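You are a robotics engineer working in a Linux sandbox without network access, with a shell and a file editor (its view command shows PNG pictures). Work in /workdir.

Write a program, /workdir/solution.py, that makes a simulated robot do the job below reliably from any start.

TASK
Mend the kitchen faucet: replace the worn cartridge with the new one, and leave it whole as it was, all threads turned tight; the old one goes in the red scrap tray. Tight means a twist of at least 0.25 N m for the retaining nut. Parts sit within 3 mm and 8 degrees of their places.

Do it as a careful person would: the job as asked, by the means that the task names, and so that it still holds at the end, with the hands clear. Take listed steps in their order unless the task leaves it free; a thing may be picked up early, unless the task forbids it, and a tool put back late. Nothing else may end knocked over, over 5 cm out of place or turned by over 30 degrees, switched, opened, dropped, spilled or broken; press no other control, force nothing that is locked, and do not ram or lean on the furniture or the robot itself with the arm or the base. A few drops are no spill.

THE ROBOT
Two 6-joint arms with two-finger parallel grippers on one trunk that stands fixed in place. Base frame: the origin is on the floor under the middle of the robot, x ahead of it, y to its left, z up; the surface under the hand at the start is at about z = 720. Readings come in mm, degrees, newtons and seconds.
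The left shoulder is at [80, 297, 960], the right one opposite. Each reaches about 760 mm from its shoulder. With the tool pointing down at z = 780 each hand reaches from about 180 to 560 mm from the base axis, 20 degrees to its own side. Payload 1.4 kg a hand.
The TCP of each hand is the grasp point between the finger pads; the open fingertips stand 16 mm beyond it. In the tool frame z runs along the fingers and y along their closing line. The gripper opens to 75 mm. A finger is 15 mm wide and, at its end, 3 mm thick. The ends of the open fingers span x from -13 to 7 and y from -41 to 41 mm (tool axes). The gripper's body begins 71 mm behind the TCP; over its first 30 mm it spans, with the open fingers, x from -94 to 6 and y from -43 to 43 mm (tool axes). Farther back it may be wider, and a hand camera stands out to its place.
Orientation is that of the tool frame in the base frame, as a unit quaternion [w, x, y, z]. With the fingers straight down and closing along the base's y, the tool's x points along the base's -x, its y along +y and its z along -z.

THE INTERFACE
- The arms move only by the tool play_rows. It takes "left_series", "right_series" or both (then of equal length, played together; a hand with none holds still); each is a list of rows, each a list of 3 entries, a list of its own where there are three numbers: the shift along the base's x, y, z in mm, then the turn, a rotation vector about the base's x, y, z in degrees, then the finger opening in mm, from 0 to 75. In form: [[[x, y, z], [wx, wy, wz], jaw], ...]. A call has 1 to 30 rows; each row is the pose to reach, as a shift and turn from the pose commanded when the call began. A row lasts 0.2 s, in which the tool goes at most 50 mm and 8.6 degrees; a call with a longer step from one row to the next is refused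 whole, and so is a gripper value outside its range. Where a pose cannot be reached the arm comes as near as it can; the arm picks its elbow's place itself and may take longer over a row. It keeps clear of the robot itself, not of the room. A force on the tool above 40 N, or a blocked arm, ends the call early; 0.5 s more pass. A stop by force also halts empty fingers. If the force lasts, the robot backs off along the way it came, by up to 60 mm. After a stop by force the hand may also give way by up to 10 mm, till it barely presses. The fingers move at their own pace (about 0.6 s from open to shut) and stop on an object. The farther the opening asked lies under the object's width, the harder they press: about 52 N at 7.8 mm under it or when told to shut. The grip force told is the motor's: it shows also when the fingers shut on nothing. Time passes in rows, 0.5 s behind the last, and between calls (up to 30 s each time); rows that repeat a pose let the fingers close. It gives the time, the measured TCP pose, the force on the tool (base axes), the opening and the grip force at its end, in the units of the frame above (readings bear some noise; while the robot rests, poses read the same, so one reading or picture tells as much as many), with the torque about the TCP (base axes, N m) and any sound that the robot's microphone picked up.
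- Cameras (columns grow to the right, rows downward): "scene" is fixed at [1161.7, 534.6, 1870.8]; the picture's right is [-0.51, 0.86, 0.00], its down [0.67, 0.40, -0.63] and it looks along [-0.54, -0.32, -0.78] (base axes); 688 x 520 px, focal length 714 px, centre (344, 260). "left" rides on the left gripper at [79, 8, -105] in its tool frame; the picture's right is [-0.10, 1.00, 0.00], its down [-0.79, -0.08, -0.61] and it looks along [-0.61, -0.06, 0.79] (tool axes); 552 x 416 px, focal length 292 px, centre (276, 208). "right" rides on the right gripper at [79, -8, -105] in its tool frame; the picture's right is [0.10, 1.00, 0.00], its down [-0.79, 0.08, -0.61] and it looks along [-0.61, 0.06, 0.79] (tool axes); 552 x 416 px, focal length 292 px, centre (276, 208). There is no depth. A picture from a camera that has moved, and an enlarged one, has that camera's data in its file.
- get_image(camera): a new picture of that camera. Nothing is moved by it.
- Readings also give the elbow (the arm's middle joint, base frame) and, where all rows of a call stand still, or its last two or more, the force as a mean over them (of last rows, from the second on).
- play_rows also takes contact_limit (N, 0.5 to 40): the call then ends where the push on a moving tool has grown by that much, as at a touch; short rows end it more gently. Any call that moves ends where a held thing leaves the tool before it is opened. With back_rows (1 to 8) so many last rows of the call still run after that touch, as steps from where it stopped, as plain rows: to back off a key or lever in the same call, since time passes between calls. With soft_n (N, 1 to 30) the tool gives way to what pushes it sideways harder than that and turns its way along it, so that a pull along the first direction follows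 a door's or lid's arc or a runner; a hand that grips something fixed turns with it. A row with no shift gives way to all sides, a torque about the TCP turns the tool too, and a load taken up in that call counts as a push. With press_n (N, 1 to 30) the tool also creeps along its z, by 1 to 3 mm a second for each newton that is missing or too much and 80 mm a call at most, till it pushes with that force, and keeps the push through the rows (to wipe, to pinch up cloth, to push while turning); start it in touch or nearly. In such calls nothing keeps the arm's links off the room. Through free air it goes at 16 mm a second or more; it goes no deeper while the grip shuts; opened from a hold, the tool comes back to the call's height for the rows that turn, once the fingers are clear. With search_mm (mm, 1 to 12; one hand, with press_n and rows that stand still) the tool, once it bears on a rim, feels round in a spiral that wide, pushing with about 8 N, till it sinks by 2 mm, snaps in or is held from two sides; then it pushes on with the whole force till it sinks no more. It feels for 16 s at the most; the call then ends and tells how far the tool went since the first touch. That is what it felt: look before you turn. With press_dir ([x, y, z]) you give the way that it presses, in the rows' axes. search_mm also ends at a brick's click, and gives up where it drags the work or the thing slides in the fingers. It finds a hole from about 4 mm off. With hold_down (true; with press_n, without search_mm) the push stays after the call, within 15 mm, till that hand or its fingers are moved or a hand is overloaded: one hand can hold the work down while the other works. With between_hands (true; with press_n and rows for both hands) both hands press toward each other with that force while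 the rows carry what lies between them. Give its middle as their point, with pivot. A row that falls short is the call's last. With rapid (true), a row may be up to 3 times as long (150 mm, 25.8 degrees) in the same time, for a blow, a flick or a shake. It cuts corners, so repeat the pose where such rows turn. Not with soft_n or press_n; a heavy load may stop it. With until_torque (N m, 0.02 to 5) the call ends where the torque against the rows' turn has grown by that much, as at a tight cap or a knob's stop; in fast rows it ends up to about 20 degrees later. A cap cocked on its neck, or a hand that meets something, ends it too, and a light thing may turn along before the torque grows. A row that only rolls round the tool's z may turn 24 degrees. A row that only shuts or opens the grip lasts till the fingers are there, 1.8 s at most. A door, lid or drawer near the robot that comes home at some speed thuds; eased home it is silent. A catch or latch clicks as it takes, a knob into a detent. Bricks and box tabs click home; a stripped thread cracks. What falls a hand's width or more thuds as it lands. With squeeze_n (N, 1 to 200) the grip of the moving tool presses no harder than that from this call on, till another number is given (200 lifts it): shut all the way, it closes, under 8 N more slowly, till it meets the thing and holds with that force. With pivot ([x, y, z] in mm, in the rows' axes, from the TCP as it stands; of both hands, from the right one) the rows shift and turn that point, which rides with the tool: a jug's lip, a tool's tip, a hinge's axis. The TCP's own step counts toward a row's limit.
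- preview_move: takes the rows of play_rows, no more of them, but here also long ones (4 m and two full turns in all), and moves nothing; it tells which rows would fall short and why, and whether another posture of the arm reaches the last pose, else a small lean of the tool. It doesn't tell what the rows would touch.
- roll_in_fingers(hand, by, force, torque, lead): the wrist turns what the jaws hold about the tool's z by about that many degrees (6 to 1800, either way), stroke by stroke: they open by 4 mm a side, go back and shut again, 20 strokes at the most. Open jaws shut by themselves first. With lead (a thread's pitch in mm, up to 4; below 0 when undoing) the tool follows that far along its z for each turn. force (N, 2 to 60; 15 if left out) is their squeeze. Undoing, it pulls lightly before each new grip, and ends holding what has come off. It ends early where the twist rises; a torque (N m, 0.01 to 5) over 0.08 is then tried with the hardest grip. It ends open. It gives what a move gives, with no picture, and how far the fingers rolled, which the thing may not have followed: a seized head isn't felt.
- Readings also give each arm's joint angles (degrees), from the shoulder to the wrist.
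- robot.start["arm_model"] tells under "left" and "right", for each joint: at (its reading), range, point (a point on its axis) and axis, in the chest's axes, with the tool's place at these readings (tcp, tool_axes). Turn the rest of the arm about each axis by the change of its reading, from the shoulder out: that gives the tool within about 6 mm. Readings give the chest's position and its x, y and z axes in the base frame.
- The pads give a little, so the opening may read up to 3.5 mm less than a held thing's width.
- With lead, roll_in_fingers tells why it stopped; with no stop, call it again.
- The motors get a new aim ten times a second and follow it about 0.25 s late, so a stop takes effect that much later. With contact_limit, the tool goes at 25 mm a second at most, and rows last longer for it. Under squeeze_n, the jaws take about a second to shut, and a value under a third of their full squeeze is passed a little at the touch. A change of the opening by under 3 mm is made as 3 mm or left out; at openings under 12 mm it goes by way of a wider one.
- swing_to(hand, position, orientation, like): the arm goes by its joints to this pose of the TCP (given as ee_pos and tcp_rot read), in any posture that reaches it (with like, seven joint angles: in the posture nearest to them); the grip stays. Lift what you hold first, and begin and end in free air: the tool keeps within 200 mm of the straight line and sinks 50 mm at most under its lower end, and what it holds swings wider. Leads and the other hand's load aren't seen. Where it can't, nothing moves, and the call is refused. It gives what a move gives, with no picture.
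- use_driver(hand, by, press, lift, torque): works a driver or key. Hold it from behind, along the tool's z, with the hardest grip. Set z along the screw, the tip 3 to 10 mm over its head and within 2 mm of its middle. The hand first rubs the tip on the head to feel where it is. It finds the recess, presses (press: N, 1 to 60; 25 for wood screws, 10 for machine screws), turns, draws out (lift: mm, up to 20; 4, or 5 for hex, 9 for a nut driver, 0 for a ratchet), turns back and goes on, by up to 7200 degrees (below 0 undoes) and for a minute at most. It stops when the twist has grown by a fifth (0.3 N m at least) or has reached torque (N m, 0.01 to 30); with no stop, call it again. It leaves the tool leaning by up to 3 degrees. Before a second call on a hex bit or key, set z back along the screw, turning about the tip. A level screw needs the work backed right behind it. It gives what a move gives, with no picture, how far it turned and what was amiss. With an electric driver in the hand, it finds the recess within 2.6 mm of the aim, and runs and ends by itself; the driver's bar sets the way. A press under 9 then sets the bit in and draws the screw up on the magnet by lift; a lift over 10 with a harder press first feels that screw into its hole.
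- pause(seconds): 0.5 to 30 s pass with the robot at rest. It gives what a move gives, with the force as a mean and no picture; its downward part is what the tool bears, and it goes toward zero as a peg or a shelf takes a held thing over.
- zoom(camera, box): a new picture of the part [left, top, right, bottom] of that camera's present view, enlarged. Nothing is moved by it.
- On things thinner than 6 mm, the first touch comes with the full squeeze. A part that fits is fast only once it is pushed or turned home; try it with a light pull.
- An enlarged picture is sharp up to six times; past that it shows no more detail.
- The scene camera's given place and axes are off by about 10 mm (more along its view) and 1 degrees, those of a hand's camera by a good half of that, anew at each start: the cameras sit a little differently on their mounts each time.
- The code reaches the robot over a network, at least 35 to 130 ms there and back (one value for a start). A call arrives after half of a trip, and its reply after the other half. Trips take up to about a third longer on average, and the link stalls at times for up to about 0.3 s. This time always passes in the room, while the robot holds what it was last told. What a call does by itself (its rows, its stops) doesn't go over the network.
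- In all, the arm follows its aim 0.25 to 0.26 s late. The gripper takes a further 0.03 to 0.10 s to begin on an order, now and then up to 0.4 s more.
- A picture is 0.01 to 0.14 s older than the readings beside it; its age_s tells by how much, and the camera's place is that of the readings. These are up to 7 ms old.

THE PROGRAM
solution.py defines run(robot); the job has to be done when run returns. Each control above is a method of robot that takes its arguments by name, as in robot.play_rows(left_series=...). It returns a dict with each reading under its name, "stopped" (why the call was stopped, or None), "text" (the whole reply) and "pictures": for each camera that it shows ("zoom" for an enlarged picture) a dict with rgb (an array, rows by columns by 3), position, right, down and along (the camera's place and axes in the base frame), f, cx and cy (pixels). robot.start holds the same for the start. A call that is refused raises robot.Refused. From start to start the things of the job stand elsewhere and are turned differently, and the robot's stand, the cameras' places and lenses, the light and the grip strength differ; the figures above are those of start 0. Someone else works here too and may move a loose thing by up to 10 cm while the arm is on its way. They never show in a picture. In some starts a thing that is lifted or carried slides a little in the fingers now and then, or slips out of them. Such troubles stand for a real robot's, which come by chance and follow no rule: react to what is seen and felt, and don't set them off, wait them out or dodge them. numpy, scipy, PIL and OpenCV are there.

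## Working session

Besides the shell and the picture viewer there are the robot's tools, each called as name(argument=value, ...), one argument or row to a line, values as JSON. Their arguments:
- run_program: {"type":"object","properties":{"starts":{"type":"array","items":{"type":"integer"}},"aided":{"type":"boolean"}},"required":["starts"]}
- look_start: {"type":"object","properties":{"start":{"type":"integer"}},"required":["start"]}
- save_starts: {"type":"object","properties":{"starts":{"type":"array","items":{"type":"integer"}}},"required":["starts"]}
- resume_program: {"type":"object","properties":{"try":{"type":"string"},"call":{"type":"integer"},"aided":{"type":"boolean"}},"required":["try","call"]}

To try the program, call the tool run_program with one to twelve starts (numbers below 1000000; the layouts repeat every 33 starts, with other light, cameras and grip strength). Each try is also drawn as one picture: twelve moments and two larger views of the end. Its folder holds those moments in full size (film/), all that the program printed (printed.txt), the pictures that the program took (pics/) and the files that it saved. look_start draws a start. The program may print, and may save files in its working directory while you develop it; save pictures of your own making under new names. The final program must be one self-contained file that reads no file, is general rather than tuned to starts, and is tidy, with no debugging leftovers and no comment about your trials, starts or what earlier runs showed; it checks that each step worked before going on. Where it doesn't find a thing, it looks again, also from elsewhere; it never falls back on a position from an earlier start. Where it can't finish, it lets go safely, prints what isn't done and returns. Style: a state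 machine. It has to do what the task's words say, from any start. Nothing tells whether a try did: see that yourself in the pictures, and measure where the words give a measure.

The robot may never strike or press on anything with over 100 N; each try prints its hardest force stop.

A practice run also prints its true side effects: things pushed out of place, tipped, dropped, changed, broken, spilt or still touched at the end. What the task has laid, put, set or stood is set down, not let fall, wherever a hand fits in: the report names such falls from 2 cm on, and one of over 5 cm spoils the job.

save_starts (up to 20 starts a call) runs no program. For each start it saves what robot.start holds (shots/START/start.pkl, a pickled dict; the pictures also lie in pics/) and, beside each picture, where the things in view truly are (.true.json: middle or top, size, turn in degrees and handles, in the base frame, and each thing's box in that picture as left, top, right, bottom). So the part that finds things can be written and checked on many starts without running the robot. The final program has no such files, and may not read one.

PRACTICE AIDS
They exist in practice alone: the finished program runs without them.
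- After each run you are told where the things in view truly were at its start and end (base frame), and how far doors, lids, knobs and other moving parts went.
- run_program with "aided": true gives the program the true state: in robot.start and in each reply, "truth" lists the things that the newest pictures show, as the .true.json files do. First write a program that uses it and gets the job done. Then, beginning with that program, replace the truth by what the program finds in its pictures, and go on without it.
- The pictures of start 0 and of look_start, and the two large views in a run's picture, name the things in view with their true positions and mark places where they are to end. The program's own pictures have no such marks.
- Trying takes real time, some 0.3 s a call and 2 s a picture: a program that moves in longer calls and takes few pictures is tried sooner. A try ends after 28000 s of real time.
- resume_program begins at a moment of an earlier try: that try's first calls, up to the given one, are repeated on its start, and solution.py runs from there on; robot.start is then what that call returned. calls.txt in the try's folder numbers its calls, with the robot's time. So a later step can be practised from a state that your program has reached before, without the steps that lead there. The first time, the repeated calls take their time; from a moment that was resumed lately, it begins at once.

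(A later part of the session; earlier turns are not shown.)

```bash
cd /workdir; cat src/d_*.py src/e_*.py
```

```text
# ---------------------------------------------------------------- pictures

class View:
    """A picture from the hand's camera, with the true poses of tool and camera."""

    def __init__(self, picture, model, joints, gap):
        self.rgb = np.asarray(picture["rgb"], np.float32)
        self.smooth, self.fields = cv2.GaussianBlur(self.rgb, (0, 0), 0.7), {}
        self.focal, self.centre = picture["f"], np.array([picture["cx"], picture["cy"]], float)
        self.joints, self.gap = joints, gap
        self.reading = camera_reading(picture) @ inv(model.read_mount)
        self.place(model)

    def place(self, model):
        self.tool = model.corrected(self.joints, self.reading)
        self.camera = self.tool @ model.mount()

    @property
    def eye(self):
        return self.camera[:3, 3]

    def pixels(self, points):
        seen = apply(inv(self.camera), points)
        return seen[..., :2] / np.maximum(seen[..., 2:], 1) * self.focal + self.centre

    def on_plane(self, pixels, height):
        flat = (np.asarray(pixels, float) - self.centre) / self.focal
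        rays = np.concatenate([flat, np.ones_like(flat[..., :1])], -1) @ self.camera[:3, :3].T
        return self.eye + rays * (height - self.eye[2]) / np.minimum(rays[..., 2:], -1e-3)

    def frames(self, points):
        pixels = self.pixels(points)
        return ((pixels > 3) & (pixels < np.array(self.rgb.shape[1::-1]) - 3)).all(-1)

    def shows(self, points):
        """Which points lie in the picture and not behind the hand."""
        inside = self.frames(points)
        eye, ends = apply(inv(self.tool), self.eye), apply(inv(self.tool), points)
        rays = ends - eye
        for distance in np.arange(85.0, 175.0, 3.0):
            x, y, z = np.moveaxis(eye + rays * np.minimum(1, distance / norm(rays, axis=-1, keepdims=True)), -1, 0)
            back, out = FINGERTIP[2] + 1 - z, abs(y) - self.gap / 2
            finger = (back > 0) & (out > -0.5) & (out < 6 + 0.45 * back) & (x < 11) & (x > -7 - 0.9 * back)
            inside &= ~(finger | (z < -62) & (x < 15))
        return inside

    def edge_field(self, blur):
        """For each pixel, three numbers that tell how clear an edge lies there, and which way."""
        if blur not in self.fields:
            image = cv2.GaussianBlur(self.rgb, (0, 0), blur)
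            x, y = (cv2.Sobel(image, -1, *order, scale=blur / 8) for order in ((1, 0), (0, 1)))
            xx, yy, xy = (x * x).sum(2), (y * y).sum(2), (x * y).sum(2)
            scale = 1 / (xx + yy + 9)
            self.fields[blur] = -1.5 * (xx + yy) * scale, 2.5 * (xx - yy) * scale, 5 * xy * scale
        return self.fields[blur]

    def colours(self, points, image=None):
        """Colours at an array of points with two or three dimensions."""
        pixels = (self.pixels(points) - 0.5).astype(np.float32)
        grid = pixels if pixels.ndim == 3 else pixels[None]
        found = cv2.remap(self.rgb if image is None else image, grid, None, cv2.INTER_LINEAR,
                          borderMode=cv2.BORDER_REPLICATE)
        return found if pixels.ndim == 3 else found[0]


def level_grid(middle, half, step):
    line = np.arange(-half, half + step / 2, step)
    x, y = np.meshgrid(line, line, indexing="ij")
    return np.stack([x, y, 0 * x], -1) + middle


def is_wood(rgb):
    r, g, b = np.moveaxis(rgb + 1, -1, 0)
    return (r > 90) & (g > 0.68 * r) & (g < 1.02 * r) & (b < 0.85 * g)


def is_red(rgb):
    r, g, b = np.moveaxis(rgb + 3, -1, 0)
    return (r > 40) & (r > 1.85 * g) & (b > 0.7 * g)


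def is_blue(rgb):
    r, g, b = np.moveaxis(rgb + 3, -1, 0)
    return (b > 40) & (b > 2 * r) & (b > 1.4 * g)


def is_pale(rgb):
    r, g, b = np.moveaxis(rgb + 3, -1, 0)
    return (g > 70) & (r < 1.22 * b) & (b < 1.5 * r)


def is_brass(rgb):
    r, g, b = np.moveaxis(rgb + 3, -1, 0)
    return (r > 50) & (b < 0.56 * g) & (g < 1.05 * r)


def is_olive(rgb):
    r, g, b = np.moveaxis(rgb + 3, -1, 0)
    return (r < 150) & (g > 0.74 * r) & (b < 0.8 * g)


def bare_table(view, grid, slack=1.0):
    """Which points of a grid show the table's own colour, taken as the commonest near the faucet."""
    shown, logs = view.shows(grid), np.log(view.colours(grid, view.smooth) + 4)
    near = shown & (norm(grid, axis=-1) < 220) & (norm(grid, axis=-1) > 85)
    if near.sum() < 100:
        return np.zeros_like(shown)
    r, g, b = np.moveaxis(logs - np.median(logs[near], 0), -1, 0) / slack
    return shown & (abs(r - g) < 0.11) & (abs(b - g) < 0.15) & (g > -0.8) & (g < 0.25)


def outline_filled(mask):
    """The convex hull of a mask's largest patch."""
    labels, count = ndimage.label(ndimage.binary_opening(mask, np.ones((3, 3))))
    if not count:
        raise Trouble("the table cannot be made out")
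    cells = np.argwhere(labels == np.bincount(labels[labels > 0]).argmax())[:, ::-1].astype(np.int32)
    return cv2.fillConvexPoly(np.zeros(mask.shape, np.uint8), cv2.convexHull(cells), 1) > 0


def find_fingertips(views, model):
    """The fingertips' places in the tool's frame, and their bearings from the camera.

    The fingers are what stays dark and colourless in all the views.
    """
    places = FINGERTIP + np.array([[0, side * (views[0].gap / 2 + 1.5), 0] for side in (-1, 1)])
    bearings = []
    for tip in apply(inv(model.mount()), places):
        grid = level_grid([*(tip[:2] / tip[2]), 1], 0.08, 0.001)
        patches = [np.where(view.frames(rays := apply(view.camera, 100 * grid)), view.colours(rays) @ [1, 0, -1], -50)
                   for view in views]
        warmth = cv2.GaussianBlur(np.minimum(np.max(patches, 0), 60), (0, 0), 1.5)
        labels, _ = ndimage.label(warmth < 32)
        finger = grid[labels == np.bincount(labels[:, -1], minlength=2)[1:].argmax() + 1]
        end = finger[finger[:, 1] < finger[:, 1].min(initial=1) + 0.008]
        if not 20 < len(end) < 300:
            return None
        bearings.append([end[:, 0].mean(), end[:, 1].min()])
    return places, np.array(bearings)


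def find_board_holes(view, middle, within):
    """Places and pixels of the board's holes, if its middle lies within so far of a point."""
    step, light = 0.8, view.rgb[..., 0] + view.rgb[..., 1] + 8
    grid = level_grid([*middle[:2], BOARD_TOP], within + 70, step)
    plan = np.log(view.colours(grid, light))
    radius = norm(level_grid([0, 0, 0], 7.2, step), axis=2)
    depth = (cv2.erode(plan, ((radius > 5.2) & (radius < 6.6)).astype(np.uint8))
             - cv2.dilate(plan, (radius < 2).astype(np.uint8)))
    depth = cv2.GaussianBlur(depth, (0, 0), 1)
    peaks = grid[(depth == ndimage.maximum_filter(depth, 9)) & (depth > 0.25)]
    patch = level_grid([0, 0, 0], 6.6, 0.3)
    radius = norm(patch, axis=2)
    rim, spots = (radius > 5.2) & (radius < 6.5), []
    for spot in peaks:
        for _ in range(2):
            seen = view.colours(spot + patch, light)
            bright, dark = np.median(seen[rim]), np.median(seen[radius < 2])
            weight = np.clip(((bright - seen) / max(bright - dark, 1) - 0.3) / 0.4, 1e-6, 1) * (radius < 5.5)
            spot = spot + np.average(patch, (0, 1), np.repeat(weight[..., None], 3, 2))
        around = spot + 6 * along(np.arange(0, 360, 20))
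        if (2.9 < 0.3 * np.sqrt(weight.sum() / np.pi) < 4.8 and is_wood(view.colours(around)).mean() > 0.9
                and view.shows(around).all()):
            spots.append(spot)
    spots, best = np.reshape(spots, (-1, 3)), (0, BOARD_HOLES[:0], np.zeros((0, 2)))
    board = level_grid([0, 0, 0], 54, 6).reshape(-1, 3)
    board = board[(norm(board, axis=1) > 44) & (abs(board[:, 1]) < 50)]
    for spot, hole in product(spots, BOARD_HOLES):
        centre = spot - hole
        away = norm((centre - middle)[:2]) / within
        apart = norm(spots[:, None] - BOARD_HOLES - centre, axis=2)
        holes = np.flatnonzero(apart.min(0) < 18)
        top = centre + board + BOARD_TOP * UP
        shade = view.colours(top, light) / np.median(view.colours(spot + patch, light)[rim])
        wood = (is_wood(view.colours(top)) & (abs(shade - 1) < 0.2))[view.shows(top)]
        score = len(holes) - away + 2 * wood.sum() / len(board)
        if away < 1 and wood.sum() > 0.35 * len(wood) and score > best[0]:
            best = score, BOARD_HOLES[holes], view.pixels(spots[apart.argmin(0)[holes]])
    return best[1:]


# ---------------------------------------------------------------- fitting shapes to pictures

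class Shape:
    """A thing's solids and sharp edges.

    tubes: (inner radius, outer radius, bottom, top) round the z axis.
    circles: (radius, x, y, z) of level edges.
    blocks: (lower corners, upper corners) of convex prisms, counter-clockwise.
    balls: (x, y, z, radius) of rounded solids, which show no edges but hide what lies behind them.
    """

    def __init__(self, tubes=(), circles=(), blocks=(), balls=()):
        self.tubes, self.balls, self.faces = tubes, balls, []
        points, tangents = [], []
        for radius, *middle in circles:
            angles = np.linspace(0, 360, 16 + 3 * round(radius), endpoint=False)
            points.append(middle + radius * along(angles))
            tangents.append(along(angles + 90))
        for low, high in blocks:
            next_low, next_high = np.roll(low, -1, 0), np.roll(high, -1, 0)
            for start, end in zip(np.r_[low, high, low], np.r_[next_low, next_high, high]):
                count = round(np.sqrt(norm(end - start)) * 1.8)
                points.append(np.linspace(start, end, count + 2)[1:-1])
                tangents.append(np.tile(unit(end - start), (count, 1)))
            lid = np.cross(high[1] - high[0], high[2] - high[1])
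            normals = unit(np.r_[np.cross(next_low - low, high - low), [lid, -lid]])
            self.faces.append((normals, (normals * np.r_[low, high[:1], low[:1]]).sum(1)))
        self.points, self.tangents = np.concatenate(points), np.concatenate(tangents)

    def edges(self, eye):
        """Points and tangents of the sharp edges and of the round walls' outlines."""
        points, tangents = [self.points], [self.tangents]
        for _, radius, bottom, top in self.tubes:
            spread = np.degrees(np.arccos(min(1.0, radius / norm(eye[:2]))))
            heights = np.linspace(bottom, top, 2 + round((top - bottom) / 2.5))[1:-1, None] * UP
            for side in (-1, 1):
                points.append(radius * along(heading(eye) + side * spread) + heights)
                tangents.append(np.tile(UP, (len(heights), 1)))
        return np.concatenate(points), np.concatenate(tangents)

    def contains(self, points, skin=0.2):
        radii, heights = np.hypot(points[..., 0], points[..., 1]), points[..., 2]
        inside = np.zeros(heights.shape, bool)
        for inner, outer, bottom, top in self.tubes:
            inside |= (radii >= inner) & (radii < outer - skin) & (heights > bottom) & (heights < top - skin)
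        for normals, offsets in self.faces:
            inside |= (points @ normals.T < offsets - skin).all(-1)
        for *middle, radius in self.balls:
            inside |= ((points - middle) ** 2).sum(-1) < radius ** 2
        return inside


class Group:
    """Several shapes, each with its pose, that act as one."""

    def __init__(self, members):
        self.members = members

    def edges(self, eye):
        found = [(shape.edges(apply(inv(frame), eye)), frame) for shape, frame in self.members]
        return (np.concatenate([apply(frame, points) for (points, _), frame in found]),
                np.concatenate([tangents @ frame[:3, :3].T for (_, tangents), frame in found]))

    def contains(self, points):
        return np.any([shape.contains(apply(inv(frame), points)) for shape, frame in self.members], 0)


def prism(sides, half_width, bottom, top):
    corners = half_width / np.cos(np.pi / sides) * along((np.arange(sides) + 0.5) * 360 / sides)
    return corners + bottom * UP, corners + top * UP


def bar(start, end, half_width, bottom, top, rise=0.0):
    corners = np.array([[start, -half_width, 0], [end, -half_width, rise],
                        [end, half_width, rise], [start, half_width, 0]])
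    return corners + bottom * UP, corners + top * UP


def visible_edges(view, shape, frame, others=()):
    """The edge points that the view shows, and the direction across each edge."""
    points, tangents = shape.edges(apply(inv(frame), view.eye))
    points, tangents = apply(frame, points), tangents @ frame[:3, :3].T
    rays = unit(view.eye - points)
    probes = points[:, None] + rays[:, None] * np.geomspace(0.8, 260, 60)[:, None]
    across = np.cross(rays, tangents)
    seen = view.shows(points) & (norm(across, axis=1) > 0.3)
    for solid, place in ((shape, frame), *others):
        seen &= ~solid.contains(apply(inv(place), probes)).any(1)
    return points[seen], unit(across[seen])


def edge_agreement(view, points, across, blur, shifts):
    """For each shift in pixels, how well the picture's edges lie along the given ones, from 0 to 1."""
    a, b, c = view.edge_field(blur)
    pixels = view.pixels(points)
    x, y = unit(view.pixels(points + 0.1 * across) - pixels).T
    column, row = np.moveaxis((pixels + shifts[:, None]).astype(int), -1, 0)
    at = np.clip(row, 0, a.shape[0] - 1), np.clip(column, 0, a.shape[1] - 1)
    return np.maximum(a[at] + b[at] * (x * x - y * y) + c[at] * 2 * x * y, 0).mean(1)


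def search(view, shape, frames, reach, rise, others=()):
    """The best of some poses, each shifted by up to reach mm across the view.

    rise, from 0 to 1, tells how freely the height may change.
    """
    best = -1.0, frames[0]
    for frame in frames:
        points, across = visible_edges(view, shape, frame, others)
        if len(points) < 20:
            continue
        points, across = points[::1 + len(points) // 160], across[::1 + len(points) // 160]
        middle = points.mean(0)
        ray = unit(middle - view.eye)
        side = unit(np.cross(ray, UP + [1e-3, 0, 0]))
        onward = np.cross(side, ray) * [1, 1, rise + 0.005]
        step = max(reach / 20, 0.8 * norm(middle - view.eye) / view.focal)
        shifts = level_grid([0, 0, 0], reach, step).reshape(-1, 3)[:, :2]
        shifts = shifts @ np.array([side, onward / (onward @ np.cross(side, ray))])
        blur = round(max(1.0, 0.7 * step * view.focal / norm(middle - view.eye)))
        scores = edge_agreement(view, points, across, blur, view.pixels(middle + shifts) - view.pixels(middle))
        if scores.max() > best[0]:
            best = scores.max(), shifted(frame, shifts[scores.argmax()])
    return best[1]


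def edge_offsets(view, points, across, window):
    """How far across each edge point the picture's edge lies, and how clear it is, from 0 to 1."""
    pixel = norm(points - view.eye, axis=1).mean() / view.focal
    window = max(window, 2 * pixel)
    offsets = np.arange(-window - 2 * pixel, window + 2 * pixel, pixel / 3)
    colours = view.colours(points[:, None] + offsets[:, None] * across[:, None], view.smooth)
    slope = 3 * norm(ndimage.gaussian_filter1d(colours, 2, axis=1, order=1), axis=2)
    peaks = (slope == ndimage.maximum_filter1d(slope, 5, axis=1)) & (abs(offsets) < window)
    choice = (peaks * np.sqrt(slope) * np.exp(-1.2 * (offsets / window) ** 2)).argmax(1)
    strength = (peaks * slope)[np.arange(len(points)), choice]
    return offsets[choice], strength ** 2 / (strength ** 2 + 16), window


def track(view, shape, frame, spread, others=(), axes=np.eye(3), window=1.8):
    """Fits a shape's pose to the picture's edges. Returns the pose and a score from 0 to 1.

    spread tells how far the pose may be off: three shifts and three turns, in the given axes.
    """
    start, change = frame, np.zeros(6)
    for share in (1, 0.8, 0.6, 0.45, 0.35, 0.3):
        points, across = visible_edges(view, shape, frame, others)
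        if len(points) < 20:
            return start, 0.0
        if share == 1:
            pivot = points.mean(0)
        offsets, clear, width = edge_offsets(view, points, across, max(0.5, window * share))
        slopes = np.c_[across @ axes, np.radians(np.cross(points - pivot - axes @ change[:3], across)) @ axes]
        wanted = offsets + slopes @ change
        for _ in range(4):
            weight = clear / (1 + ((wanted - slopes @ change) / (0.3 * width)) ** 2) ** 2 / (0.7 * width) ** 2
            normal = slopes.T @ (weight[:, None] * slopes) + np.diag(np.power(spread, -2.0))
            change = np.linalg.solve(normal, slopes.T @ (weight * wanted))
        frame = pose(pivot + axes @ change[:3], turn(axes @ change[3:])) @ shifted(start, -pivot)
    points, across = visible_edges(view, shape, frame, others)
    if len(points) < 20:
        return start, 0.0
    blur = round(max(1.0, 0.2 * view.focal / norm(pivot - view.eye)))
    return frame, edge_agreement(view, points, across, blur, np.zeros((1, 2)))[0]
```

```bash
cd /workdir; cat src/f_*.py src/h_*.py
```

```text
# ---------------------------------------------------------------- the faucet and its parts

SPOUT = np.array([[*reach * along(-169.0)[:2], np.interp(reach, [28, 63, 140, 165, 175], [43, 47, 83, 76, 58]), 12]
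                  for reach in np.arange(34.0, 176.0, 10.0)])
BODY = Shape(tubes=[(0, 27.9, 24, 74), (18, 20.8, 74, 88)],
             circles=[(3.73, *hole) for hole in BOARD_HOLES]
             + [(38.1, 0, 0, 19), (27.7, 0, 0, 73.9), (20.7, 0, 0, 74), (20.8, 0, 0, 88), (18, 0, 0, 88)],
             blocks=[bar(-69.5, 69.5, 59.5, 0, 17.9)], balls=SPOUT)
BOARD, TRAY = np.array([70.0, 60.0]), np.array([65.0, 50.0])
FIXTURE = np.r_[SPOUT, [[x, y, 3, 15] for x in np.linspace(-58, 58, 7) for y in np.linspace(-48, 48, 6)]]
COLUMN = np.array([[0, 0, 46, 29], [0, 0, 66, 22]])
NECK_TOP, STEM_TOP = 115.0, 140.0
TRAY_FLOOR = 4.0
SIDEWAYS = np.array([1.0, 0.0, 0.0])
KEY = np.array(list(product((18, 19, 20), (-2.5, 0, 2.5), (23, 26, 29, 32, 33.5))))


class Part:
    """A thing to be handled, and what is known of it now.

    balls: (x, y, z, radius) of spheres that cover it.
    width, tips: its width between the fingers, and the fingertips' height over its underside.
    sides: the headings, in its own frame, from which the hand can take it.
    seat, entry: the height of its underside when it is mounted, and when it meets its close fit.
    period: the least turn that leaves it looking the same; 0 for a round part.
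    rests: the ways it can lie, the upright one first. Each is the direction in its own frame that
        then points up, and from how many degrees off it falls into that rest.
    handles: (point, closing line, width) for taking it when it has fallen over.
    """

    def __init__(self, name, shape, colour, balls, width=0, tips=0, sides=range(0, 360, 10), seat=0, entry=0,
                 period=0, rests=((UP, 0),), handles=()):
        self.name, self.shape, self.colour, self.balls = name, shape, colour, np.array(balls, float)
        self.width, self.entry, self.period, self.handles = width, entry, period, handles
        self.rests = [(unit(np.array(up, float)), leeway) for up, leeway in rests]
        self.middle = (shape.points.min(0) + shape.points.max(0)) / 2
        self.clear = (entry if "cartridge" in name else STEM_TOP) + 13
        self.seat = upright([0, 0, seat], 90)
        self.frame, self.lost = self.seat, False
        self.key_votes = np.zeros(4)
        self.grasps = np.array([[hand_pose([0, 0, 0], yaw, pitch) for pitch in range(0, 61, 4)] for yaw in sides])
        self.grasps[..., :2, 3] = -self.grasps[..., :2, :3] @ PAD
        self.grasps[..., 2, 3] = tips - self.grasps[..., 2, :3] @ FINGERTIP

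    @property
    def keyed(self):
        return self.period == 360

    @property
    def on_faucet(self):
        return not self.lost and norm(self.frame[:2, 3]) < 15

    @property
    def fallen(self):
        return not self.on_faucet and self.frame[2, :3] @ self.rests[0][0] < 0.8

    @property
    def seated(self):
        """Whether it sits in its place, within the 3 mm and 8 degrees that are allowed."""
        change = inv(self.seat) @ self.frame
        twist = abs(turn_vector(change[:3, :3])[2]) if self.keyed else 0
        return norm(change[:2, 3]) < 2.5 and -4 < change[2, 3] < 2.2 and tilt_of(change) < 6 and twist < 7

    def resting(self, up):
        """Its pose on the table at the origin, with the given direction of its own pointing up."""
        ahead = SIDEWAYS + 0.01 * UP
        ahead = unit(ahead - up * (ahead @ up))
        return pose(-UP * (self.shape.points @ up).min(), np.array([ahead, np.cross(up, ahead), up]))

    def turned(self, frame, vector):
        """A pose of the part, turned about the middle of its axis."""
        pivot = apply(frame, self.middle * UP)
        return pose(pivot, turn(vector)) @ shifted(frame, -pivot)

    def balls_at(self, frame):
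        return np.c_[apply(frame, self.balls[:, :3]), self.balls[:, 3]]


def round_handles(height, width, step=6):
    return [(height * UP, along(angle), width) for angle in range(0, 360, step)]


def make_lever():
    shape = Shape(tubes=[(0, 17.95, 0, 22), (0, 15, 22, 26)],
                  circles=[(18, 0, 0, 0), (18, 0, 0, 21.8), (15.1, 0, 0, 26)],
                  blocks=[bar(16, 89.6, 6.8, 14.2, 21.1, rise=12.5), prism(4, 6.2, 0, 12)])
    handles = [(np.array([38, 0, 21.4]), side * np.array(line), width)
               for line, width in (([0, 1, 0], 13.6), ([-0.17, 0, 0.985], 7.4)) for side in (-1, 1)]
    return Part("lever", shape, is_pale, [[0, 0, 8, 19]] + [[x, 0, 15 + x / 6, 8] for x in range(23, 90, 12)],
                width=36, tips=4, sides=range(145, 216, 5), seat=121.3, entry=STEM_TOP, period=360, handles=handles,
                rests=[([-0.333, 0, 1], 44), ([0.125, 1, 0], 32), ([0.125, -1, 0], 32), ([0.073, 0, -1], 20)])


def make_dome():
    shape = Shape(tubes=[(22, 28, 0, 40), (12.5, 24, 40, 45), (12.5, 26, 36, 42)],
                  circles=[(27.8, 0, 0, 0), (24.1, 0, 0, 45), (12.3, 0, 0, 45)])
    return Part("dome", shape, is_pale, [[0, 0, 17, 29]], width=56, tips=17, seat=74, entry=106,
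                rests=[(UP, 28), (SIDEWAYS, 20), (-UP, 20)], handles=round_handles(21, 56))


def make_nut():
    shape = Shape(circles=[(13, 0, 0, 25), (21.3, 0, 0, 0.4)],
                  blocks=[prism(12, 24.27, 0.5, 22), prism(12, 24.27, 22, 24.95)])
    return Part("nut", shape, is_brass, [[0, 0, 1, 25]], width=49.4, tips=6, sides=range(0, 360, 30), seat=81,
                entry=103, period=30, rests=[(UP, 36), (SIDEWAYS, 20), (-UP, 20)], handles=round_handles(12, 49.4, 30))


def make_ring(name, colour, radius, seat):
    shape = Shape(tubes=[(12.45, radius, 0, 9)],
                  circles=[(edge, 0, 0, height) for edge in (12.45, radius) for height in (0.4, 9)])
    return Part(name, shape, colour, [[0, 0, -8, radius]], width=2 * radius, tips=3, seat=seat, entry=NECK_TOP,
                rests=[(UP, 44), (SIDEWAYS, 0)], handles=round_handles(4.5, 2 * radius))


def make_cartridge(name, colour):
    shape = Shape(tubes=[(0, 17.47, 1, 34), (0, 11.95, 34, 55)],
                  circles=[(17.47, 0, 0, 2), (17.47, 0, 0, 34.3), (11.95, 0, 0, 34.3), (11.95, 0, 0, 55.3)],
                  blocks=[prism(4, 5.8, 55.3, 79.8), bar(17, 20.5, 3.5, 21.5, 34)])
    return Part(name, shape, colour, [[0, 0, 17, 21], [0, 0, 45, 13], [0, 0, 71, 9]], width=24, tips=38, seat=60,
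                entry=88, period=360, rests=[(UP, 12), (-SIDEWAYS, 20)], handles=round_handles(46, 24))


def make_tray():
    rim = [[x, y, 25, 10] for x in np.linspace(-57, 57, 9) for y in np.linspace(-42, 42, 7)
           if abs(x) == 57 or abs(y) == 42]
    return Part("scrap tray", Shape(blocks=[bar(-64.5, 64.5, 49.5, 0, 35)]), is_red, rim, period=180)


def opening_for(width):
    return min(width + 20, WIDE_OPEN)


def stand_off(tools):
    """The poses from which the hand comes to the given ones: back along the fingers, and higher."""
    back = np.broadcast_to(np.eye(4), tools.shape).copy()
    back[..., :3, 3] = tools[..., 2, :3] * [25, 0, 25] - 32 * UP
    return tools @ back


def hand_balls(opening):
    """Spheres that cover the hand, in the tool's frame; the last five cover its body and camera."""
    finger = np.array([[3, 1.5, 14, 2], [-4, 2, 12, 4], [-2, 2, 2, 9], [-7, 4, -10, 12], [-14, 7, -26, 16],
                       [-16, 15, -46, 20], [-45, 15, -48, 20], [-75, 15, -58, 16]]) + [0, opening / 2, 0, 0]
    rest = [[-44, 0, -100, 48], [-44, 0, -166, 60], [-44, 0, -240, 48], [86, 6, -111, 22], [40, 4, -120, 16]]
    return np.r_[finger, finger * [1, -1, 1, 1], rest]


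def clearance(balls, obstacles):
    """For each set of spheres, the room to the obstacles, which reach down to the table."""
    x, y, z, radius = np.moveaxis(balls, -1, 0).astype(np.float32)
    room = np.full(x.shape, np.inf, np.float32)
    for at_x, at_y, at_z, size in obstacles.tolist():
        aside = np.maximum(np.sqrt((x - at_x) ** 2 + (y - at_y) ** 2) - size, 0)
        room = np.minimum(room, aside ** 2 + np.maximum(z - at_z - size, 0) ** 2)
    return (np.sqrt(room) - radius).min(-1)


def placed(frames, balls):
    """The spheres at each of several poses."""
    middles = balls[:, :3] @ frames[:, :3, :3].transpose(0, 2, 1) + frames[:, None, :3, 3]
    return np.concatenate([middles, np.broadcast_to(balls[:, 3:], middles.shape[:2] + (1,))], -1)


def behind(view, points, balls):
    """Which points the spheres hide from the camera."""
    rays, middles = unit(points - view.eye), balls[:, :3] - view.eye
    return ((middles ** 2).sum(1) - (rays @ middles.T) ** 2 < balls[:, 3] ** 2).any(-1)


# ---------------------------------------------------------------- choosing grasps and places

class Planner:
    """Chooses among hand poses by their effort: a sum of what makes each one awkward."""

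    REGRASP = 14.0
    STEEPEST_FOR_MOUNTING = 34.0

    def __init__(self, scene):
        self.scene, self.model = scene, scene.model

    def effort(self, tools, part, on_faucet, opening=None):
        """The effort of each tool pose; infinite where it is out of reach or too near to something."""
        shape, tools = tools.shape[:-2], tools.reshape(-1, 4, 4)
        hand = hand_balls(opening or opening_for(part.width))
        balls = placed(tools, hand)
        heights = balls[..., 2] - balls[..., 3]
        room = np.minimum(heights[:, -5:].min(1) - 4, clearance(np.c_[balls, placed(stand_off(tools), hand)].reshape(
            len(tools), -1, 4), self.scene.obstacles(part, not on_faucet)))
        possible = (room > 1) & (heights.min(1) > -1) & (tools[:, 2, 2] < -0.3)
        ease = np.zeros(len(tools))
        if possible.any():
            lifted = shifted(tools[possible], UP * (65 if on_faucet else 10))
            ease[possible] = np.minimum(self.model.ease(tools[possible]), self.model.ease(lifted) + 4)
        yaw, pitch, roll = hand_angles(tools).T
        aside = wrapped(yaw - heading((tools[:, :3, 3] - self.model.shoulder).T))
        effort = ((np.maximum(25 - ease, 0) / 6) ** 2 + (np.maximum(18 - room, 0) / 4) ** 2
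                  + (aside / 45) ** 2 + ((pitch - 14) / 12) ** 2 + (roll / 20) ** 2
                  + on_faucet * 2 * np.maximum(pitch - self.STEEPEST_FOR_MOUNTING, 0))
        return np.where(ease > 4, effort, np.inf).reshape(shape)

    def grasp(self, part, goal=None):
        """The best way to take a part, with the pose where it is to go in mind, and the width that it grips."""
        if part.fallen:
            grasps, widths, effort = self.grasps_when_fallen(part)
        else:
            grasps, effort = part.grasps, self.effort(part.frame @ part.grasps, part, part.on_faucet)
            widths = np.full(effort.shape, part.width)
            if goal is not None:
                later = self.effort(goal @ part.grasps, part, goal is part.seat)
                later = later if part.keyed and goal is part.seat else later.min(0)
                effort = effort + np.minimum(later, later.min() + self.REGRASP)
        if not np.isfinite(effort.min(initial=np.inf)):
            raise Trouble(f"the hand cannot get at the {part.name}")
        best = np.unravel_index(effort.argmin(), effort.shape)
        return grasps[best], widths[best]

    def grasps_when_fallen(self, part):
        """Grasps with their widths and efforts. The best are those that bring the part nearest to upright."""
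        level = [handle for handle in part.handles if abs(part.frame[2, :3] @ handle[1]) < 0.1]
        level = level or [min(part.handles, key=lambda handle: abs(part.frame[2, :3] @ handle[1]))]
        floor, found = max(apply(part.frame, part.shape.points)[:, 2].min(), 0), []
        for point, line, width in level:
            square = hand_pose([0, 0, 0], heading(part.frame[:3, :3] @ line) - 90, 0)
            square = square @ pose(rotation=turn([np.degrees(np.arcsin(-part.frame[2, :3] @ line)), 0, 0]))
            tools = np.array([pose(apply(part.frame, point)) @ square @ pose(rotation=turn([0, -pitch, 0])) @ pose(-PAD)
                              for pitch in range(-40, 61, 4)])
            tools[:, 2, 3] = np.maximum(tools[:, 2, 3], floor + 3 - tools[:, 2, :3] @ FINGERTIP)
            grasps, effort = inv(part.frame) @ tools, self.effort(tools, part, False, opening_for(width))
            if norm(point - part.balls[0, :3]) > part.balls[0, 3] + 10:
                effort[clearance(placed(tools, hand_balls(width)), part.balls_at(part.frame)[:1]) < 0] = np.inf
            found.append((grasps, np.full(len(tools), width), effort + self.landing(part, grasps, width)[1]))
        return map(np.concatenate, zip(*found))

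    def landing(self, part, grasps, width):
        """For each grasp, how the part best meets the table: its direction that is then up, and the effort.

        That is as near to upright, or else to another of its rests, as the hand's room over the table allows.
        """
        easy = grasps[:, :3, :3] @ hand_pose([0, 0, 0], 0, 14)[2, :3]
        balls = placed(grasps, hand_balls(width + 4) + np.outer([0] * 16 + [6] * 5, [0, 0, 0, 1]))
        options = []
        for rest, leeway in part.rests:
            rests = unit(easy * [1, 1, 0] + 1e-6) if abs(rest[0]) > 0.9 else rest + 0 * easy
            toward = unit(np.cross(np.cross(rests, easy), rests) + 1e-9)
            for off in range(0, leeway + 1, 4):
                ups = np.cos(np.radians(off)) * rests + np.sin(np.radians(off)) * toward
                heights = (balls[..., :3] @ ups[..., None])[..., 0] - balls[..., 3]
                possible = ((heights.min(1) > (ups @ part.shape.points.T).min(1) - 0.5)
                            & ((grasps[:, :3, 2] * ups).sum(1) < -0.32))
                strain = np.degrees(np.arccos(np.clip((ups * easy).sum(1), -1, 1)))
                effort = 60 * (1 - rest[2]) + off + 10 * (off / max(leeway, 1)) ** 2 + (strain / 14) ** 2
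                options.append((ups, np.where(possible, effort, np.inf)))
        ups, efforts = map(np.array, zip(*options))
        return ups[efforts.argmin(0), np.arange(len(grasps))], efforts.min(0)

    def turned(self, goal):
        """The goal of the held part, turned to suit the hand; None if it is better taken anew."""
        part = self.scene.held
        yaws = [0] if part.keyed and goal is part.seat else range(0, 360, 10)
        frames = np.array([goal @ upright([0, 0, 0], yaw) for yaw in yaws])
        effort = self.effort(frames @ self.scene.grasp, part, goal is part.seat)
        least = self.effort(goal @ part.grasps, part, goal is part.seat).min()
        return frames[effort.argmin()] if effort.min() < least + self.REGRASP + 6 else None

    def parking(self):
        """The best pose for the held part on the bare table."""
        scene, part, width = self.scene, self.scene.held, self.scene.arm.gap
        rest = part.resting(self.landing(part, scene.grasp[None], width)[0][0])
        free = 4 * ndimage.distance_transform_edt(scene.bare)
        spots = scene.GRID[::4, ::4][free[::4, ::4] > part.balls[0, 3] + 12]
        yaws = np.tile(np.arange(-180, 180, 20), len(spots))
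        frames = np.array([upright([0, 0, 0], 90 + yaw) @ rest for yaw in yaws[:18]] * len(spots))
        frames[:, :3, 3] += np.repeat(spots, 18, 0)
        balls = placed(frames, part.balls)
        cells = np.clip(np.round((balls[..., :2] - scene.GRID[0, 0, :2]) / 4).astype(int), 0, len(free) - 1)
        margin = (free[cells[..., 0], cells[..., 1]] - balls[..., 3]).min(1)
        room = clearance(balls * [1, 1, 0, 1], scene.obstacles(part) * [1, 1, 0, 1] + [0, 0, 1, 0])
        if rest[2, :3] @ part.rests[0][0] > 0.99:
            wanted, effort = 30, np.minimum(room, 120) / 60 + part.keyed * (yaws / 25) ** 2
        else:
            homeward = unit(self.model.shoulder[:2] - frames[:, :2, 3])
            wanted, effort = 55, 6 * (1 - (frames[:, :2, 2] * homeward).sum(1)) * (part.name != "lever")
        effort = effort + (np.maximum(wanted - margin, 0) / 7) ** 2 + (np.maximum(wanted - room, 0) / 6) ** 2
        possible = (margin > 12) & (room > 12)
        effort[possible] += self.effort(frames[possible] @ scene.grasp, part, False, width + 4 + 16 * (wanted == 30))
        effort[~possible] = np.inf
        if not np.isfinite(effort.min(initial=np.inf)):
            raise Trouble(f"there is no place to put the {part.name}")
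        return frames[effort.argmin()]

    def sweep(self, nut):
        """Poses on the nut, from flat to flat and counter-clockwise, that make up the best stroke."""
        bearing = heading(-self.model.shoulder)
        first = 30 * round((bearing - 90 - heading(nut.frame[:3, 0])) / 30) + heading(nut.frame[:3, 0])
        tools = np.array([upright([0, 0, nut.seat[2, 3] + 3], first + yaw) @ nut.grasps[0] for yaw in range(0, 181, 30)])
        effort = self.effort(tools, nut, True)
        strokes = [(effort[start:start + steps + 1, pitch].max() + 20 / steps, start, steps, pitch)
                   for steps in (1, 2, 3, 4) for start in range(7 - steps) for pitch in range(tools.shape[1])]
        least, start, steps, pitch = min(strokes)
        if not np.isfinite(least):
            raise Trouble("the hand cannot turn the nut")
        return tools[start:start + steps + 1, pitch]
```

```bash
cd /workdir; cat src/g_*.py
```

```text
# ---------------------------------------------------------------- keeping track of things

Fit = namedtuple("Fit", "score frame")
score_of = attrgetter("score")


class Scene:
    """Knows where everything is, from the hand's pictures."""

    LOOKOUTS = np.array([[-100, 120, 0], [110, 120, 0], [120, -130, 0], [-110, -140, 0]], float)
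    YAWS = (0, -20, 20, -40), (-60, 50, -40, 30)
    GRID = level_grid([0, 0, 0], 320, 4)

    def __init__(self, arm):
        self.arm, self.model = arm, arm.model
        self.parts = [make_lever(), make_dome(), make_ring("limit ring", is_red, 18.8, 106), make_nut(),
                      make_ring("nylon ring", is_pale, 19.47, 94), make_cartridge("worn cartridge", is_olive),
                      make_cartridge("new cartridge", is_blue), make_tray()]
        self.lever, self.dome, _, self.nut, _, self.worn, self.new, self.tray = self.parts
        self.new.lost = self.tray.lost = True
        self.held, self.grasp = None, np.eye(4)
        self.bare = self.table = np.zeros(self.GRID.shape[:2], bool)
        self.leaflet = np.zeros((0, 4))

    def others(self, *left_out):
        return [part for part in self.parts if not part.lost and part not in left_out]

    def solids(self, *left_out):
        """What may hide things, as shapes with their poses."""
        return [(BODY, np.eye(4))] + [(part.shape, part.frame) for part in self.others(*left_out)
                                      if part.on_faucet or part is self.held]

    def obstacles(self, part, column=True):
        balls = [other.balls_at(other.frame) for other in self.others(part) if column or not other.on_faucet]
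        return np.concatenate([FIXTURE, COLUMN if column else COLUMN[:0], self.leaflet, *balls])

    def in_tray(self, points, margin=0):
        return (abs(apply(inv(self.tray.frame), points)[..., :2]) < TRAY + margin).all(-1) & (not self.tray.lost)

    @property
    def held_frame(self):
        return self.arm.tool @ inv(self.grasp)

    # ---- handling

    def travel(self, goal):
        """Takes the hand, and what it holds, over everything to the goal."""
        balls = hand_balls(self.arm.gap if self.held else self.arm.opening)
        if self.held:
            balls = np.r_[balls, np.pad(apply(inv(self.grasp), self.held.shape.points), ((0, 0), (0, 1)))]
        ends = np.array([self.arm.tool, goal])
        balls = placed(ends, balls)
        lowest = (balls[..., 2] - balls[..., 3] - ends[:, None, 2, 3]).min()
        self.arm.travel(goal, (168 if self.lever.on_faucet and not self.held else 154) - lowest)

    def grip(self, part, width):
        """Shuts the fingers on a part, and tells by their gap whether they have it."""
        self.grasp = inv(part.frame) @ self.arm.tool
        self.arm.grip(0)
        if -4.5 < self.arm.gap - width < 2.5:
            self.held, self.arm.holding = part, max(width - 7, width / 3)
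        return self.held is part

    def let_go(self):
        self.held.frame, self.held = self.held_frame, None
        self.arm.holding = False
        self.arm.play([shifted(self.arm.command, UP * (tool_reading(self.arm.reply) - self.arm.command)[2, 3])])
        self.arm.grip(opening_for(self.arm.gap + 1))

    def check_free(self, frame):
        """Looks whether the table is still bare where the held part is to stand."""
        view = self.arm.look()
        balls = self.held.balls_at(frame)
        under = (norm(self.GRID[..., None, :2] - balls[:, :2], axis=-1) < balls[:, 3] + 6).any(-1)
        hiding = np.r_[self.held.balls_at(self.held_frame) + [0, 0, 0, 14], self.obstacles(self.held) + [0, 0, 0, 4]]
        taken = under & view.shows(self.GRID) & ~behind(view, self.GRID, hiding) & ~bare_table(view, self.GRID, 2)
        if taken.sum() > 12:
            self.bare &= ~taken
            raise Trouble(f"something is in the place meant for the {self.held.name}")

    # ---- the faucet

    def find_faucet(self):
        """Looks for the board's holes, and moves the origin there. Returns the sighting."""
        for x, y, yaw, pitch in ((400, 140, -10, 4), (400, 140, -50, 10), (350, 0, -30, 10), (380, 300, 0, 10),
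                                 (450, 140, -10, 25), (300, 140, -20, -5)):
            self.arm.travel(hand_pose([x - self.model.fitted[0], y - self.model.fitted[1], 250], yaw, pitch), 250)
            view = self.arm.look()
            holes, pixels = find_board_holes(view, view.on_plane(view.centre - [0, 70], BOARD_TOP), 200)
            if len(holes) >= 2:
                self.model.fitted[:2] += (view.on_plane(pixels, BOARD_TOP) - holes).mean(0)[:2]
                self.model.guess[:2] = self.model.fitted[:2]
                return view, holes, pixels
        raise Trouble("the faucet is nowhere to be seen")

    def calibrate(self):
        """Looks at the faucet from many sides, to learn where hand and camera truly are."""
        sightings = [self.find_faucet()]
        self.model.fit(sightings)
        views = [sightings[0][0]]
        for _ in range(7):
            poses = self.model.viewpoints(50 * UP, (240, 280, 330), range(-100, 101, 20), range(-15, 40, 10))
            apart = self.model.solve(poses)[0][:, None] - [view.joints for view in views]
            self.travel(poses[norm(apart * [1.5, 1, 1, 1.5, 1, 0.6], axis=2).min(1).argmax()])
            tips = apply(self.arm.tool, [[0, -40, 5], [0, 40, 5]])
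            views.append(self.arm.look(np.r_[BOARD_HOLES, [120 * UP], tips], 12 + 25 / len(sightings)))
            holes, pixels = find_board_holes(views[-1], np.zeros(3), 45)
            if len(holes) >= 2:
                sightings.append((views[-1], holes, pixels))
                self.model.fit(sightings)
        tips = find_fingertips(views, self.model)
        self.model.fit(sightings, tips)
        marks, sightings = np.r_[BOARD_HOLES, [100 * UP]], []
        for view in views[1:]:
            frame, score = self.faucet_in(view, 5)
            if score > 0.5:
                sightings.append((view, marks, view.pixels(apply(frame, marks))))
        if len(sightings) < 4 or not tips:
            raise Trouble("the faucet could not be measured")
        self.model.fit(sightings, tips)

    def faucet_in(self, view, reach, unsure=None):
        """Where the faucet, with the parts that are surely on it, stands in a view."""
        self.model.local = np.eye(4)
        view.place(self.model)
        if self.held:
            self.held.frame = view.tool @ inv(self.grasp)
        loose = [part for part in self.others() if part in (self.held, self.lever, unsure)]
        faucet = Group(self.solids(*loose))
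        hiding = [(part.shape, part.frame) for part in loose]
        frame = search(view, faucet, [np.eye(4)], reach, 1, hiding)
        return track(view, faucet, frame, [reach / 2] * 3 + [reach / 10] * 3, hiding)

    # ---- measuring parts

    def look_at(self, part):
        """An enlarged picture of a part. Near the faucet, all places are set right by it."""
        frame = self.held_frame if part is self.held else part.frame
        points = apply(frame, part.shape.points[::5])
        if norm(frame[:2, 3]) > 15:
            return self.arm.look(points, 22)
        view = self.arm.look(np.r_[points, BOARD_HOLES[2:], 28 * along(np.arange(0, 360, 45)) + 70 * UP], 8)
        faucet, score = self.faucet_in(view, 4, part)
        if score > 0.35:
            self.model.local = inv(faucet)
            view.place(self.model)
        return view

    def match(self, view, part, guesses, reach, rise, spread, axes=np.eye(3)):
        """The pose near one of the guesses that suits the picture best, and its score.

        A picture tells little of depth, so a part in its close fit is moved along the line of sight to the axis.
        """
        others = self.solids(part)
        frame = search(view, part.shape, guesses, reach, rise, others)
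        frame, score = track(view, part.shape, frame, spread, others, axes)
        shown, expected = (len(visible_edges(view, part.shape, at, others)[0]) for at in (frame, guesses[0]))
        if norm(frame[:2, 3]) < 4 and frame[2, 3] < part.entry - 2:
            ray = unit(frame[:3, 3] - view.eye)
            frame = shifted(frame, -ray * (ray[:2] @ frame[:2, 3]) / (ray[:2] @ ray[:2] + 0.1))
        return Fit(score * min(1.0, 1.5 * shown / max(expected, 90)), frame)

    def key_sign(self, view, frame):
        """Above 0 if the picture shows the new cartridge's key where its pose puts it; 0 if that is hidden."""
        points = apply(frame, KEY)
        sights = apply(inv(frame), points[:, None] + unit(view.eye - points)[:, None] * np.arange(1, 70, 1.5)[:, None])
        radii, heights = norm(sights[..., :2], axis=-1), sights[..., 2]
        seen = view.shows(points) & ~(radii < np.interp(heights, [34, 35, 55, 56, 80, 81], [17.9, 12.5, 12.5, 8, 8, 0])).any(1)
        if seen.sum() < 3:
            return 0.0
        ray = unit(points.mean(0) - view.eye)
        side = unit(np.cross(ray, UP))
        outward = along(np.arange(0, 360, 10))[:, :2] @ [side, np.cross(side, ray)]
        around = points[(points @ outward.T).argmax(0)] + 3 * outward
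        key, around = (np.log(view.colours(at, view.smooth) + 12) for at in (points[seen], around))
        contrast = np.percentile(norm(key[:, None] - around, axis=2), 10, axis=1) * (key[:, 0] > key[:, 2] - 0.45)
        return min(np.median(contrast) - 0.33, 0.5) * min(1.0, 2 * seen.mean())

    def cartridge_turn(self, view, part, fit):
        """Sets a cartridge's turn about its axis by its square stem, and by all that was seen of its key."""
        steep = unit(view.eye - apply(fit.frame, 80 * UP))[2] > 0.35
        if steep or abs(fit.frame[2, 2]) < 0.5:
            guesses = [fit.frame @ upright([0, 0, 0], twist) for twist in sorted(range(-45, 45, 3), key=abs)]
            again = self.match(view, part, guesses, 0.7, 1, [1, 1, 1, 0.7, 0.7, 2], fit.frame[:3, :3])
            fit = again if again.score > fit.score + 0.01 else fit
        if part is not self.new or part.on_faucet:
            return fit
        frames = [fit.frame @ upright([0, 0, 0], yaw) for yaw in range(0, 360, 90)]
        votes = part.key_votes + [self.key_sign(view, frame) for frame in frames]
        part.key_votes = np.roll(votes, -votes.argmax())
        return Fit(fit.score, frames[votes.argmax()])

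    def see_held(self):
        """Measures how the held part lies in the fingers. Returns whether it could be made out."""
        part = self.held
        view = self.look_at(part)
        part.frame = frame = view.tool @ inv(self.grasp)
        axes = turn([0, 0, hand_angles(view.tool)[0]])
        spread = np.array([1.5, 0.7, 1.5, 0.7, 2.5, 2.5 if part.period else 0.01])
        best = self.match(view, part, [frame], 2.5, 1, spread, axes)
        if best.score < 0.6:
            pivot = view.tool @ pose(PAD)
            guesses = [pivot @ pose(rotation=turn([0, tip, 0])) @ inv(pivot) @ frame
                       for tip in sorted(range(-28, 29, 4), key=abs)]
            guess = self.match(view, part, guesses, 12, 1, spread * [3, 3, 3, 3, 3, 1], axes).frame
            slid = self.match(view, part, [guess], 1, 1, spread, axes)
            best = slid if slid.score > best.score + 0.05 else best
        if best.score > 0.4:
            part.frame, self.grasp = best.frame, inv(best.frame) @ view.tool
        return best.score > 0.4

    def see(self, part, least=0.5):
        """Measures the pose of a part that lies about where it was last seen. Returns whether it is there."""
        view = self.look_at(part)
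        directed = part.period or abs(part.frame[2, 2]) < 0.97
        twists = sorted(range(-12, 13, 3), key=abs) if directed and not ("cartridge" in part.name and not part.fallen) else [0]
        guesses = [part.turned(part.frame, twist * UP) for twist in twists]
        twist = 2 if directed else 0.01
        if part.on_faucet:
            rises = np.r_[0, -2, 2, 4.5, part.seat[2, 3] - part.frame[2, 3], part.entry - part.frame[2, 3]]
            guesses = [shifted(guess, UP * rise) for guess in guesses for rise in rises]
            best = self.match(view, part, guesses, 2.5, 0, [0.7, 0.7, 1.5, 2, 2, twist])
        else:
            best = self.match(view, part, guesses, 12, 0.15, [2, 2, 1.5, 0.7, 0.7, twist])
        if best.score > least - 0.1 and "cartridge" in part.name:
            best = self.cartridge_turn(view, part, best)
        if best.score > least:
            part.frame = best.frame
        return best.score > least

    # ---- searching

    def overlook(self, target, yaws=YAWS[0]):
        """A whole picture of the table round the target, or of as near a place as can be looked at."""
        self.model.local = np.eye(4)
        for share in (1, 0.8, 0.6, 0.3, 0):
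            poses = self.model.viewpoints(target * [share, share, 1], (330, 300, 380, 440), yaws, (0, 10, -10, 20, 30, 40))
            if len(poses):
                self.travel(poses[0])
                return self.arm.look()
        raise Trouble("the table cannot be looked at")

    def survey(self):
        """Maps the bare table and the leaflet, and finds the tray and the new cartridge."""
        views = [self.overlook(target) for target in self.LOOKOUTS]
        self.bare = np.any([bare_table(view, self.GRID) for view in views], 0)
        self.table = outline_filled(self.bare)
        pale = np.any([is_pale(view.colours(self.GRID)) & view.shows(self.GRID) for view in views], 0)
        paper = (ndimage.uniform_filter(pale * 1.0, 9) > 0.4) & ~self.bare & (norm(self.GRID, axis=2) > 120)
        depth = 4 * ndimage.distance_transform_edt(ndimage.binary_opening(paper, np.ones((9, 9))))[::3, ::3]
        self.leaflet = np.c_[self.GRID[::3, ::3][depth > 0, :2], np.minimum(2.75 * depth[depth > 0], 265) - 25,
                             np.full((depth > 0).sum(), 6)]
        for part in (self.tray, self.new):
            patches = [patch for view in views for patch in self.patches(view, part, by_colour=True)]
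            if patches:
                part.frame = pose(max(patches, key=lambda patch: patch[0])[1])
            part.lost = True
            self.find(part, by_colour=True)

    def patches(self, view, part, by_colour):
        """Sizes and places of what has the part's colour, or else does not belong where it lies."""
        colours = view.colours(self.GRID)
        odd = part.colour(colours)
        if not by_colour:
            sights = [self.GRID + (view.eye - self.GRID) * height / view.eye[2] for height in (0, BOARD_TOP, 35)]
            board = np.any([(abs(sight[..., :2]) < BOARD + 6).all(-1) for sight in sights[:2]], 0)
            tray = np.any([self.in_tray(sight, 6) for sight in sights], 0) & (part is not self.tray)
            odd = np.where(board, odd | ~is_wood(colours) & (abs(sights[1][..., :2]) < BOARD - 6).all(-1),
                           np.where(tray, ~is_red(colours) & self.in_tray(sights[2], -8),
                                    ndimage.binary_closing(self.bare, iterations=6)
                                    & (odd | self.bare & ~bare_table(view, self.GRID, 2))))
            known = [other.balls_at(other.frame) + [0, 0, 5, 9] for other in self.others(part, self.tray)]
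            column = [[0, 0, height, 32] for height in range(20, 81, 12)]
            odd &= ~behind(view, self.GRID, np.concatenate([SPOUT + [0, 0, 0, 5], column, *known]))
            odd &= norm(sights[1][..., :2], axis=-1) > 42
        odd = ndimage.binary_closing(odd & view.shows(self.GRID), iterations=2)
        labels, count = ndimage.label(ndimage.binary_opening(odd, np.ones((2, 2))))
        cells = [labels == label for label in range(1, count + 1)]
        return [(cell.sum(), view.on_plane(view.pixels(self.GRID[cell].mean(0)), 15))
                for cell in cells if cell.sum() > 10 and self.table[cell].mean() > 0.3]

    def identify(self, part, place):
        """The pose, of all in which the part could lie at a place, that suits an enlarged picture best."""
        view = self.arm.look(place, norm(part.shape.points - part.middle, axis=1).max() + 30)
        levels = [0] + [BOARD_TOP] * (abs(place[:2]) < BOARD + 15).all().item()
        levels += [TRAY_FLOOR] * (part is not self.tray and self.in_tray(place).item())
        fits = []
        for (up, _), level in product(part.rests, levels):
            rest = shifted(part.resting(up), level * UP)
            middle = apply(rest, part.middle)
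            at = view.on_plane(view.pixels(place), middle[2])
            period = 360 if abs(up[2]) < 0.999 else 90 if "cartridge" in part.name else part.period
            guesses = [upright(at, yaw) @ shifted(rest, -middle) for yaw in range(0, max(period, 1), 6)]
            spread = [3, 3, 1.5, 1, 1, 3 if period else 0.01]
            fit = self.match(view, part, guesses, 28, 0, spread)
            fit = self.match(view, part, [part.turned(fit.frame, twist * UP) for twist in (0, -3, 3)], 3, 0.15, spread)
            if fit.score < 0.7 and part is not self.tray:
                guesses = [part.turned(fit.frame, lean * along(angle)) for lean in (7, 14, 22) for angle in range(0, 360, 30)]
                leaning = self.match(view, part, guesses, 7, 0.5, np.add(spread, [0, 0, 3, 4, 4, 0]))
                fit = max(fit, Fit(leaning.score - 0.06, leaning.frame), key=score_of)
            fits.append(fit)
        return max(fits, key=score_of)

    def find(self, part, by_colour=False):
        """Looks for a part: from where the hand is, from above its last place, and then all round."""
        if not part.lost and self.see(part):
            return
        last = part.frame[:3, 3] * [1, 1, 0]
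        targets = [last, *sorted(self.LOOKOUTS, key=lambda target: norm(target - last))]
        for yaws, least in zip(self.YAWS, (0.58, 0.5)):
            tried = []
            for target in targets:
                view = self.overlook(target, yaws)
                if target is last and not part.lost and self.see(part, least):
                    return
                patches = sorted(self.patches(view, part, by_colour),
                                 key=lambda patch: (norm(patch[1] - last) + 80) / np.sqrt(min(patch[0], 150)))
                for _, place in patches[:3]:
                    if all(norm(place - other) > 25 for other in tried):
                        tried.append(place)
                        if self.spotted(part, place, yaws, least):
                            return
                if target is last and part.entry and not by_colour and self.on_the_faucet(part, yaws, least + 0.04):
                    return
        raise Trouble(f"the {part.name} is nowhere to be seen")

    def spotted(self, part, place, yaws, least):
        """Takes a close look at a place. Returns whether the part lies there."""
        view = self.overlook(place, yaws)
        places = [patch[1] for patch in self.patches(view, part, part is self.tray) if norm(patch[1] - place) < 35]
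        fit = self.identify(part, min(places, key=lambda near: norm(near - place), default=place))
        if fit.score > least:
            part.frame, part.lost, part.key_votes = fit.frame, False, np.zeros(4)
        return fit.score > least and self.see(part, least - 0.08)

    def on_the_faucet(self, part, yaws, least):
        """Takes a close look at the faucet. Returns whether the part is on it."""
        before = part.frame, part.lost
        part.frame, part.lost = upright(part.seat[:3, 3], 90 if part.keyed else heading(part.frame[:3, 0])), False
        self.overlook(80 * UP, yaws)
        if self.see(part, least):
            return True
        part.frame, part.lost = before
        return False
```

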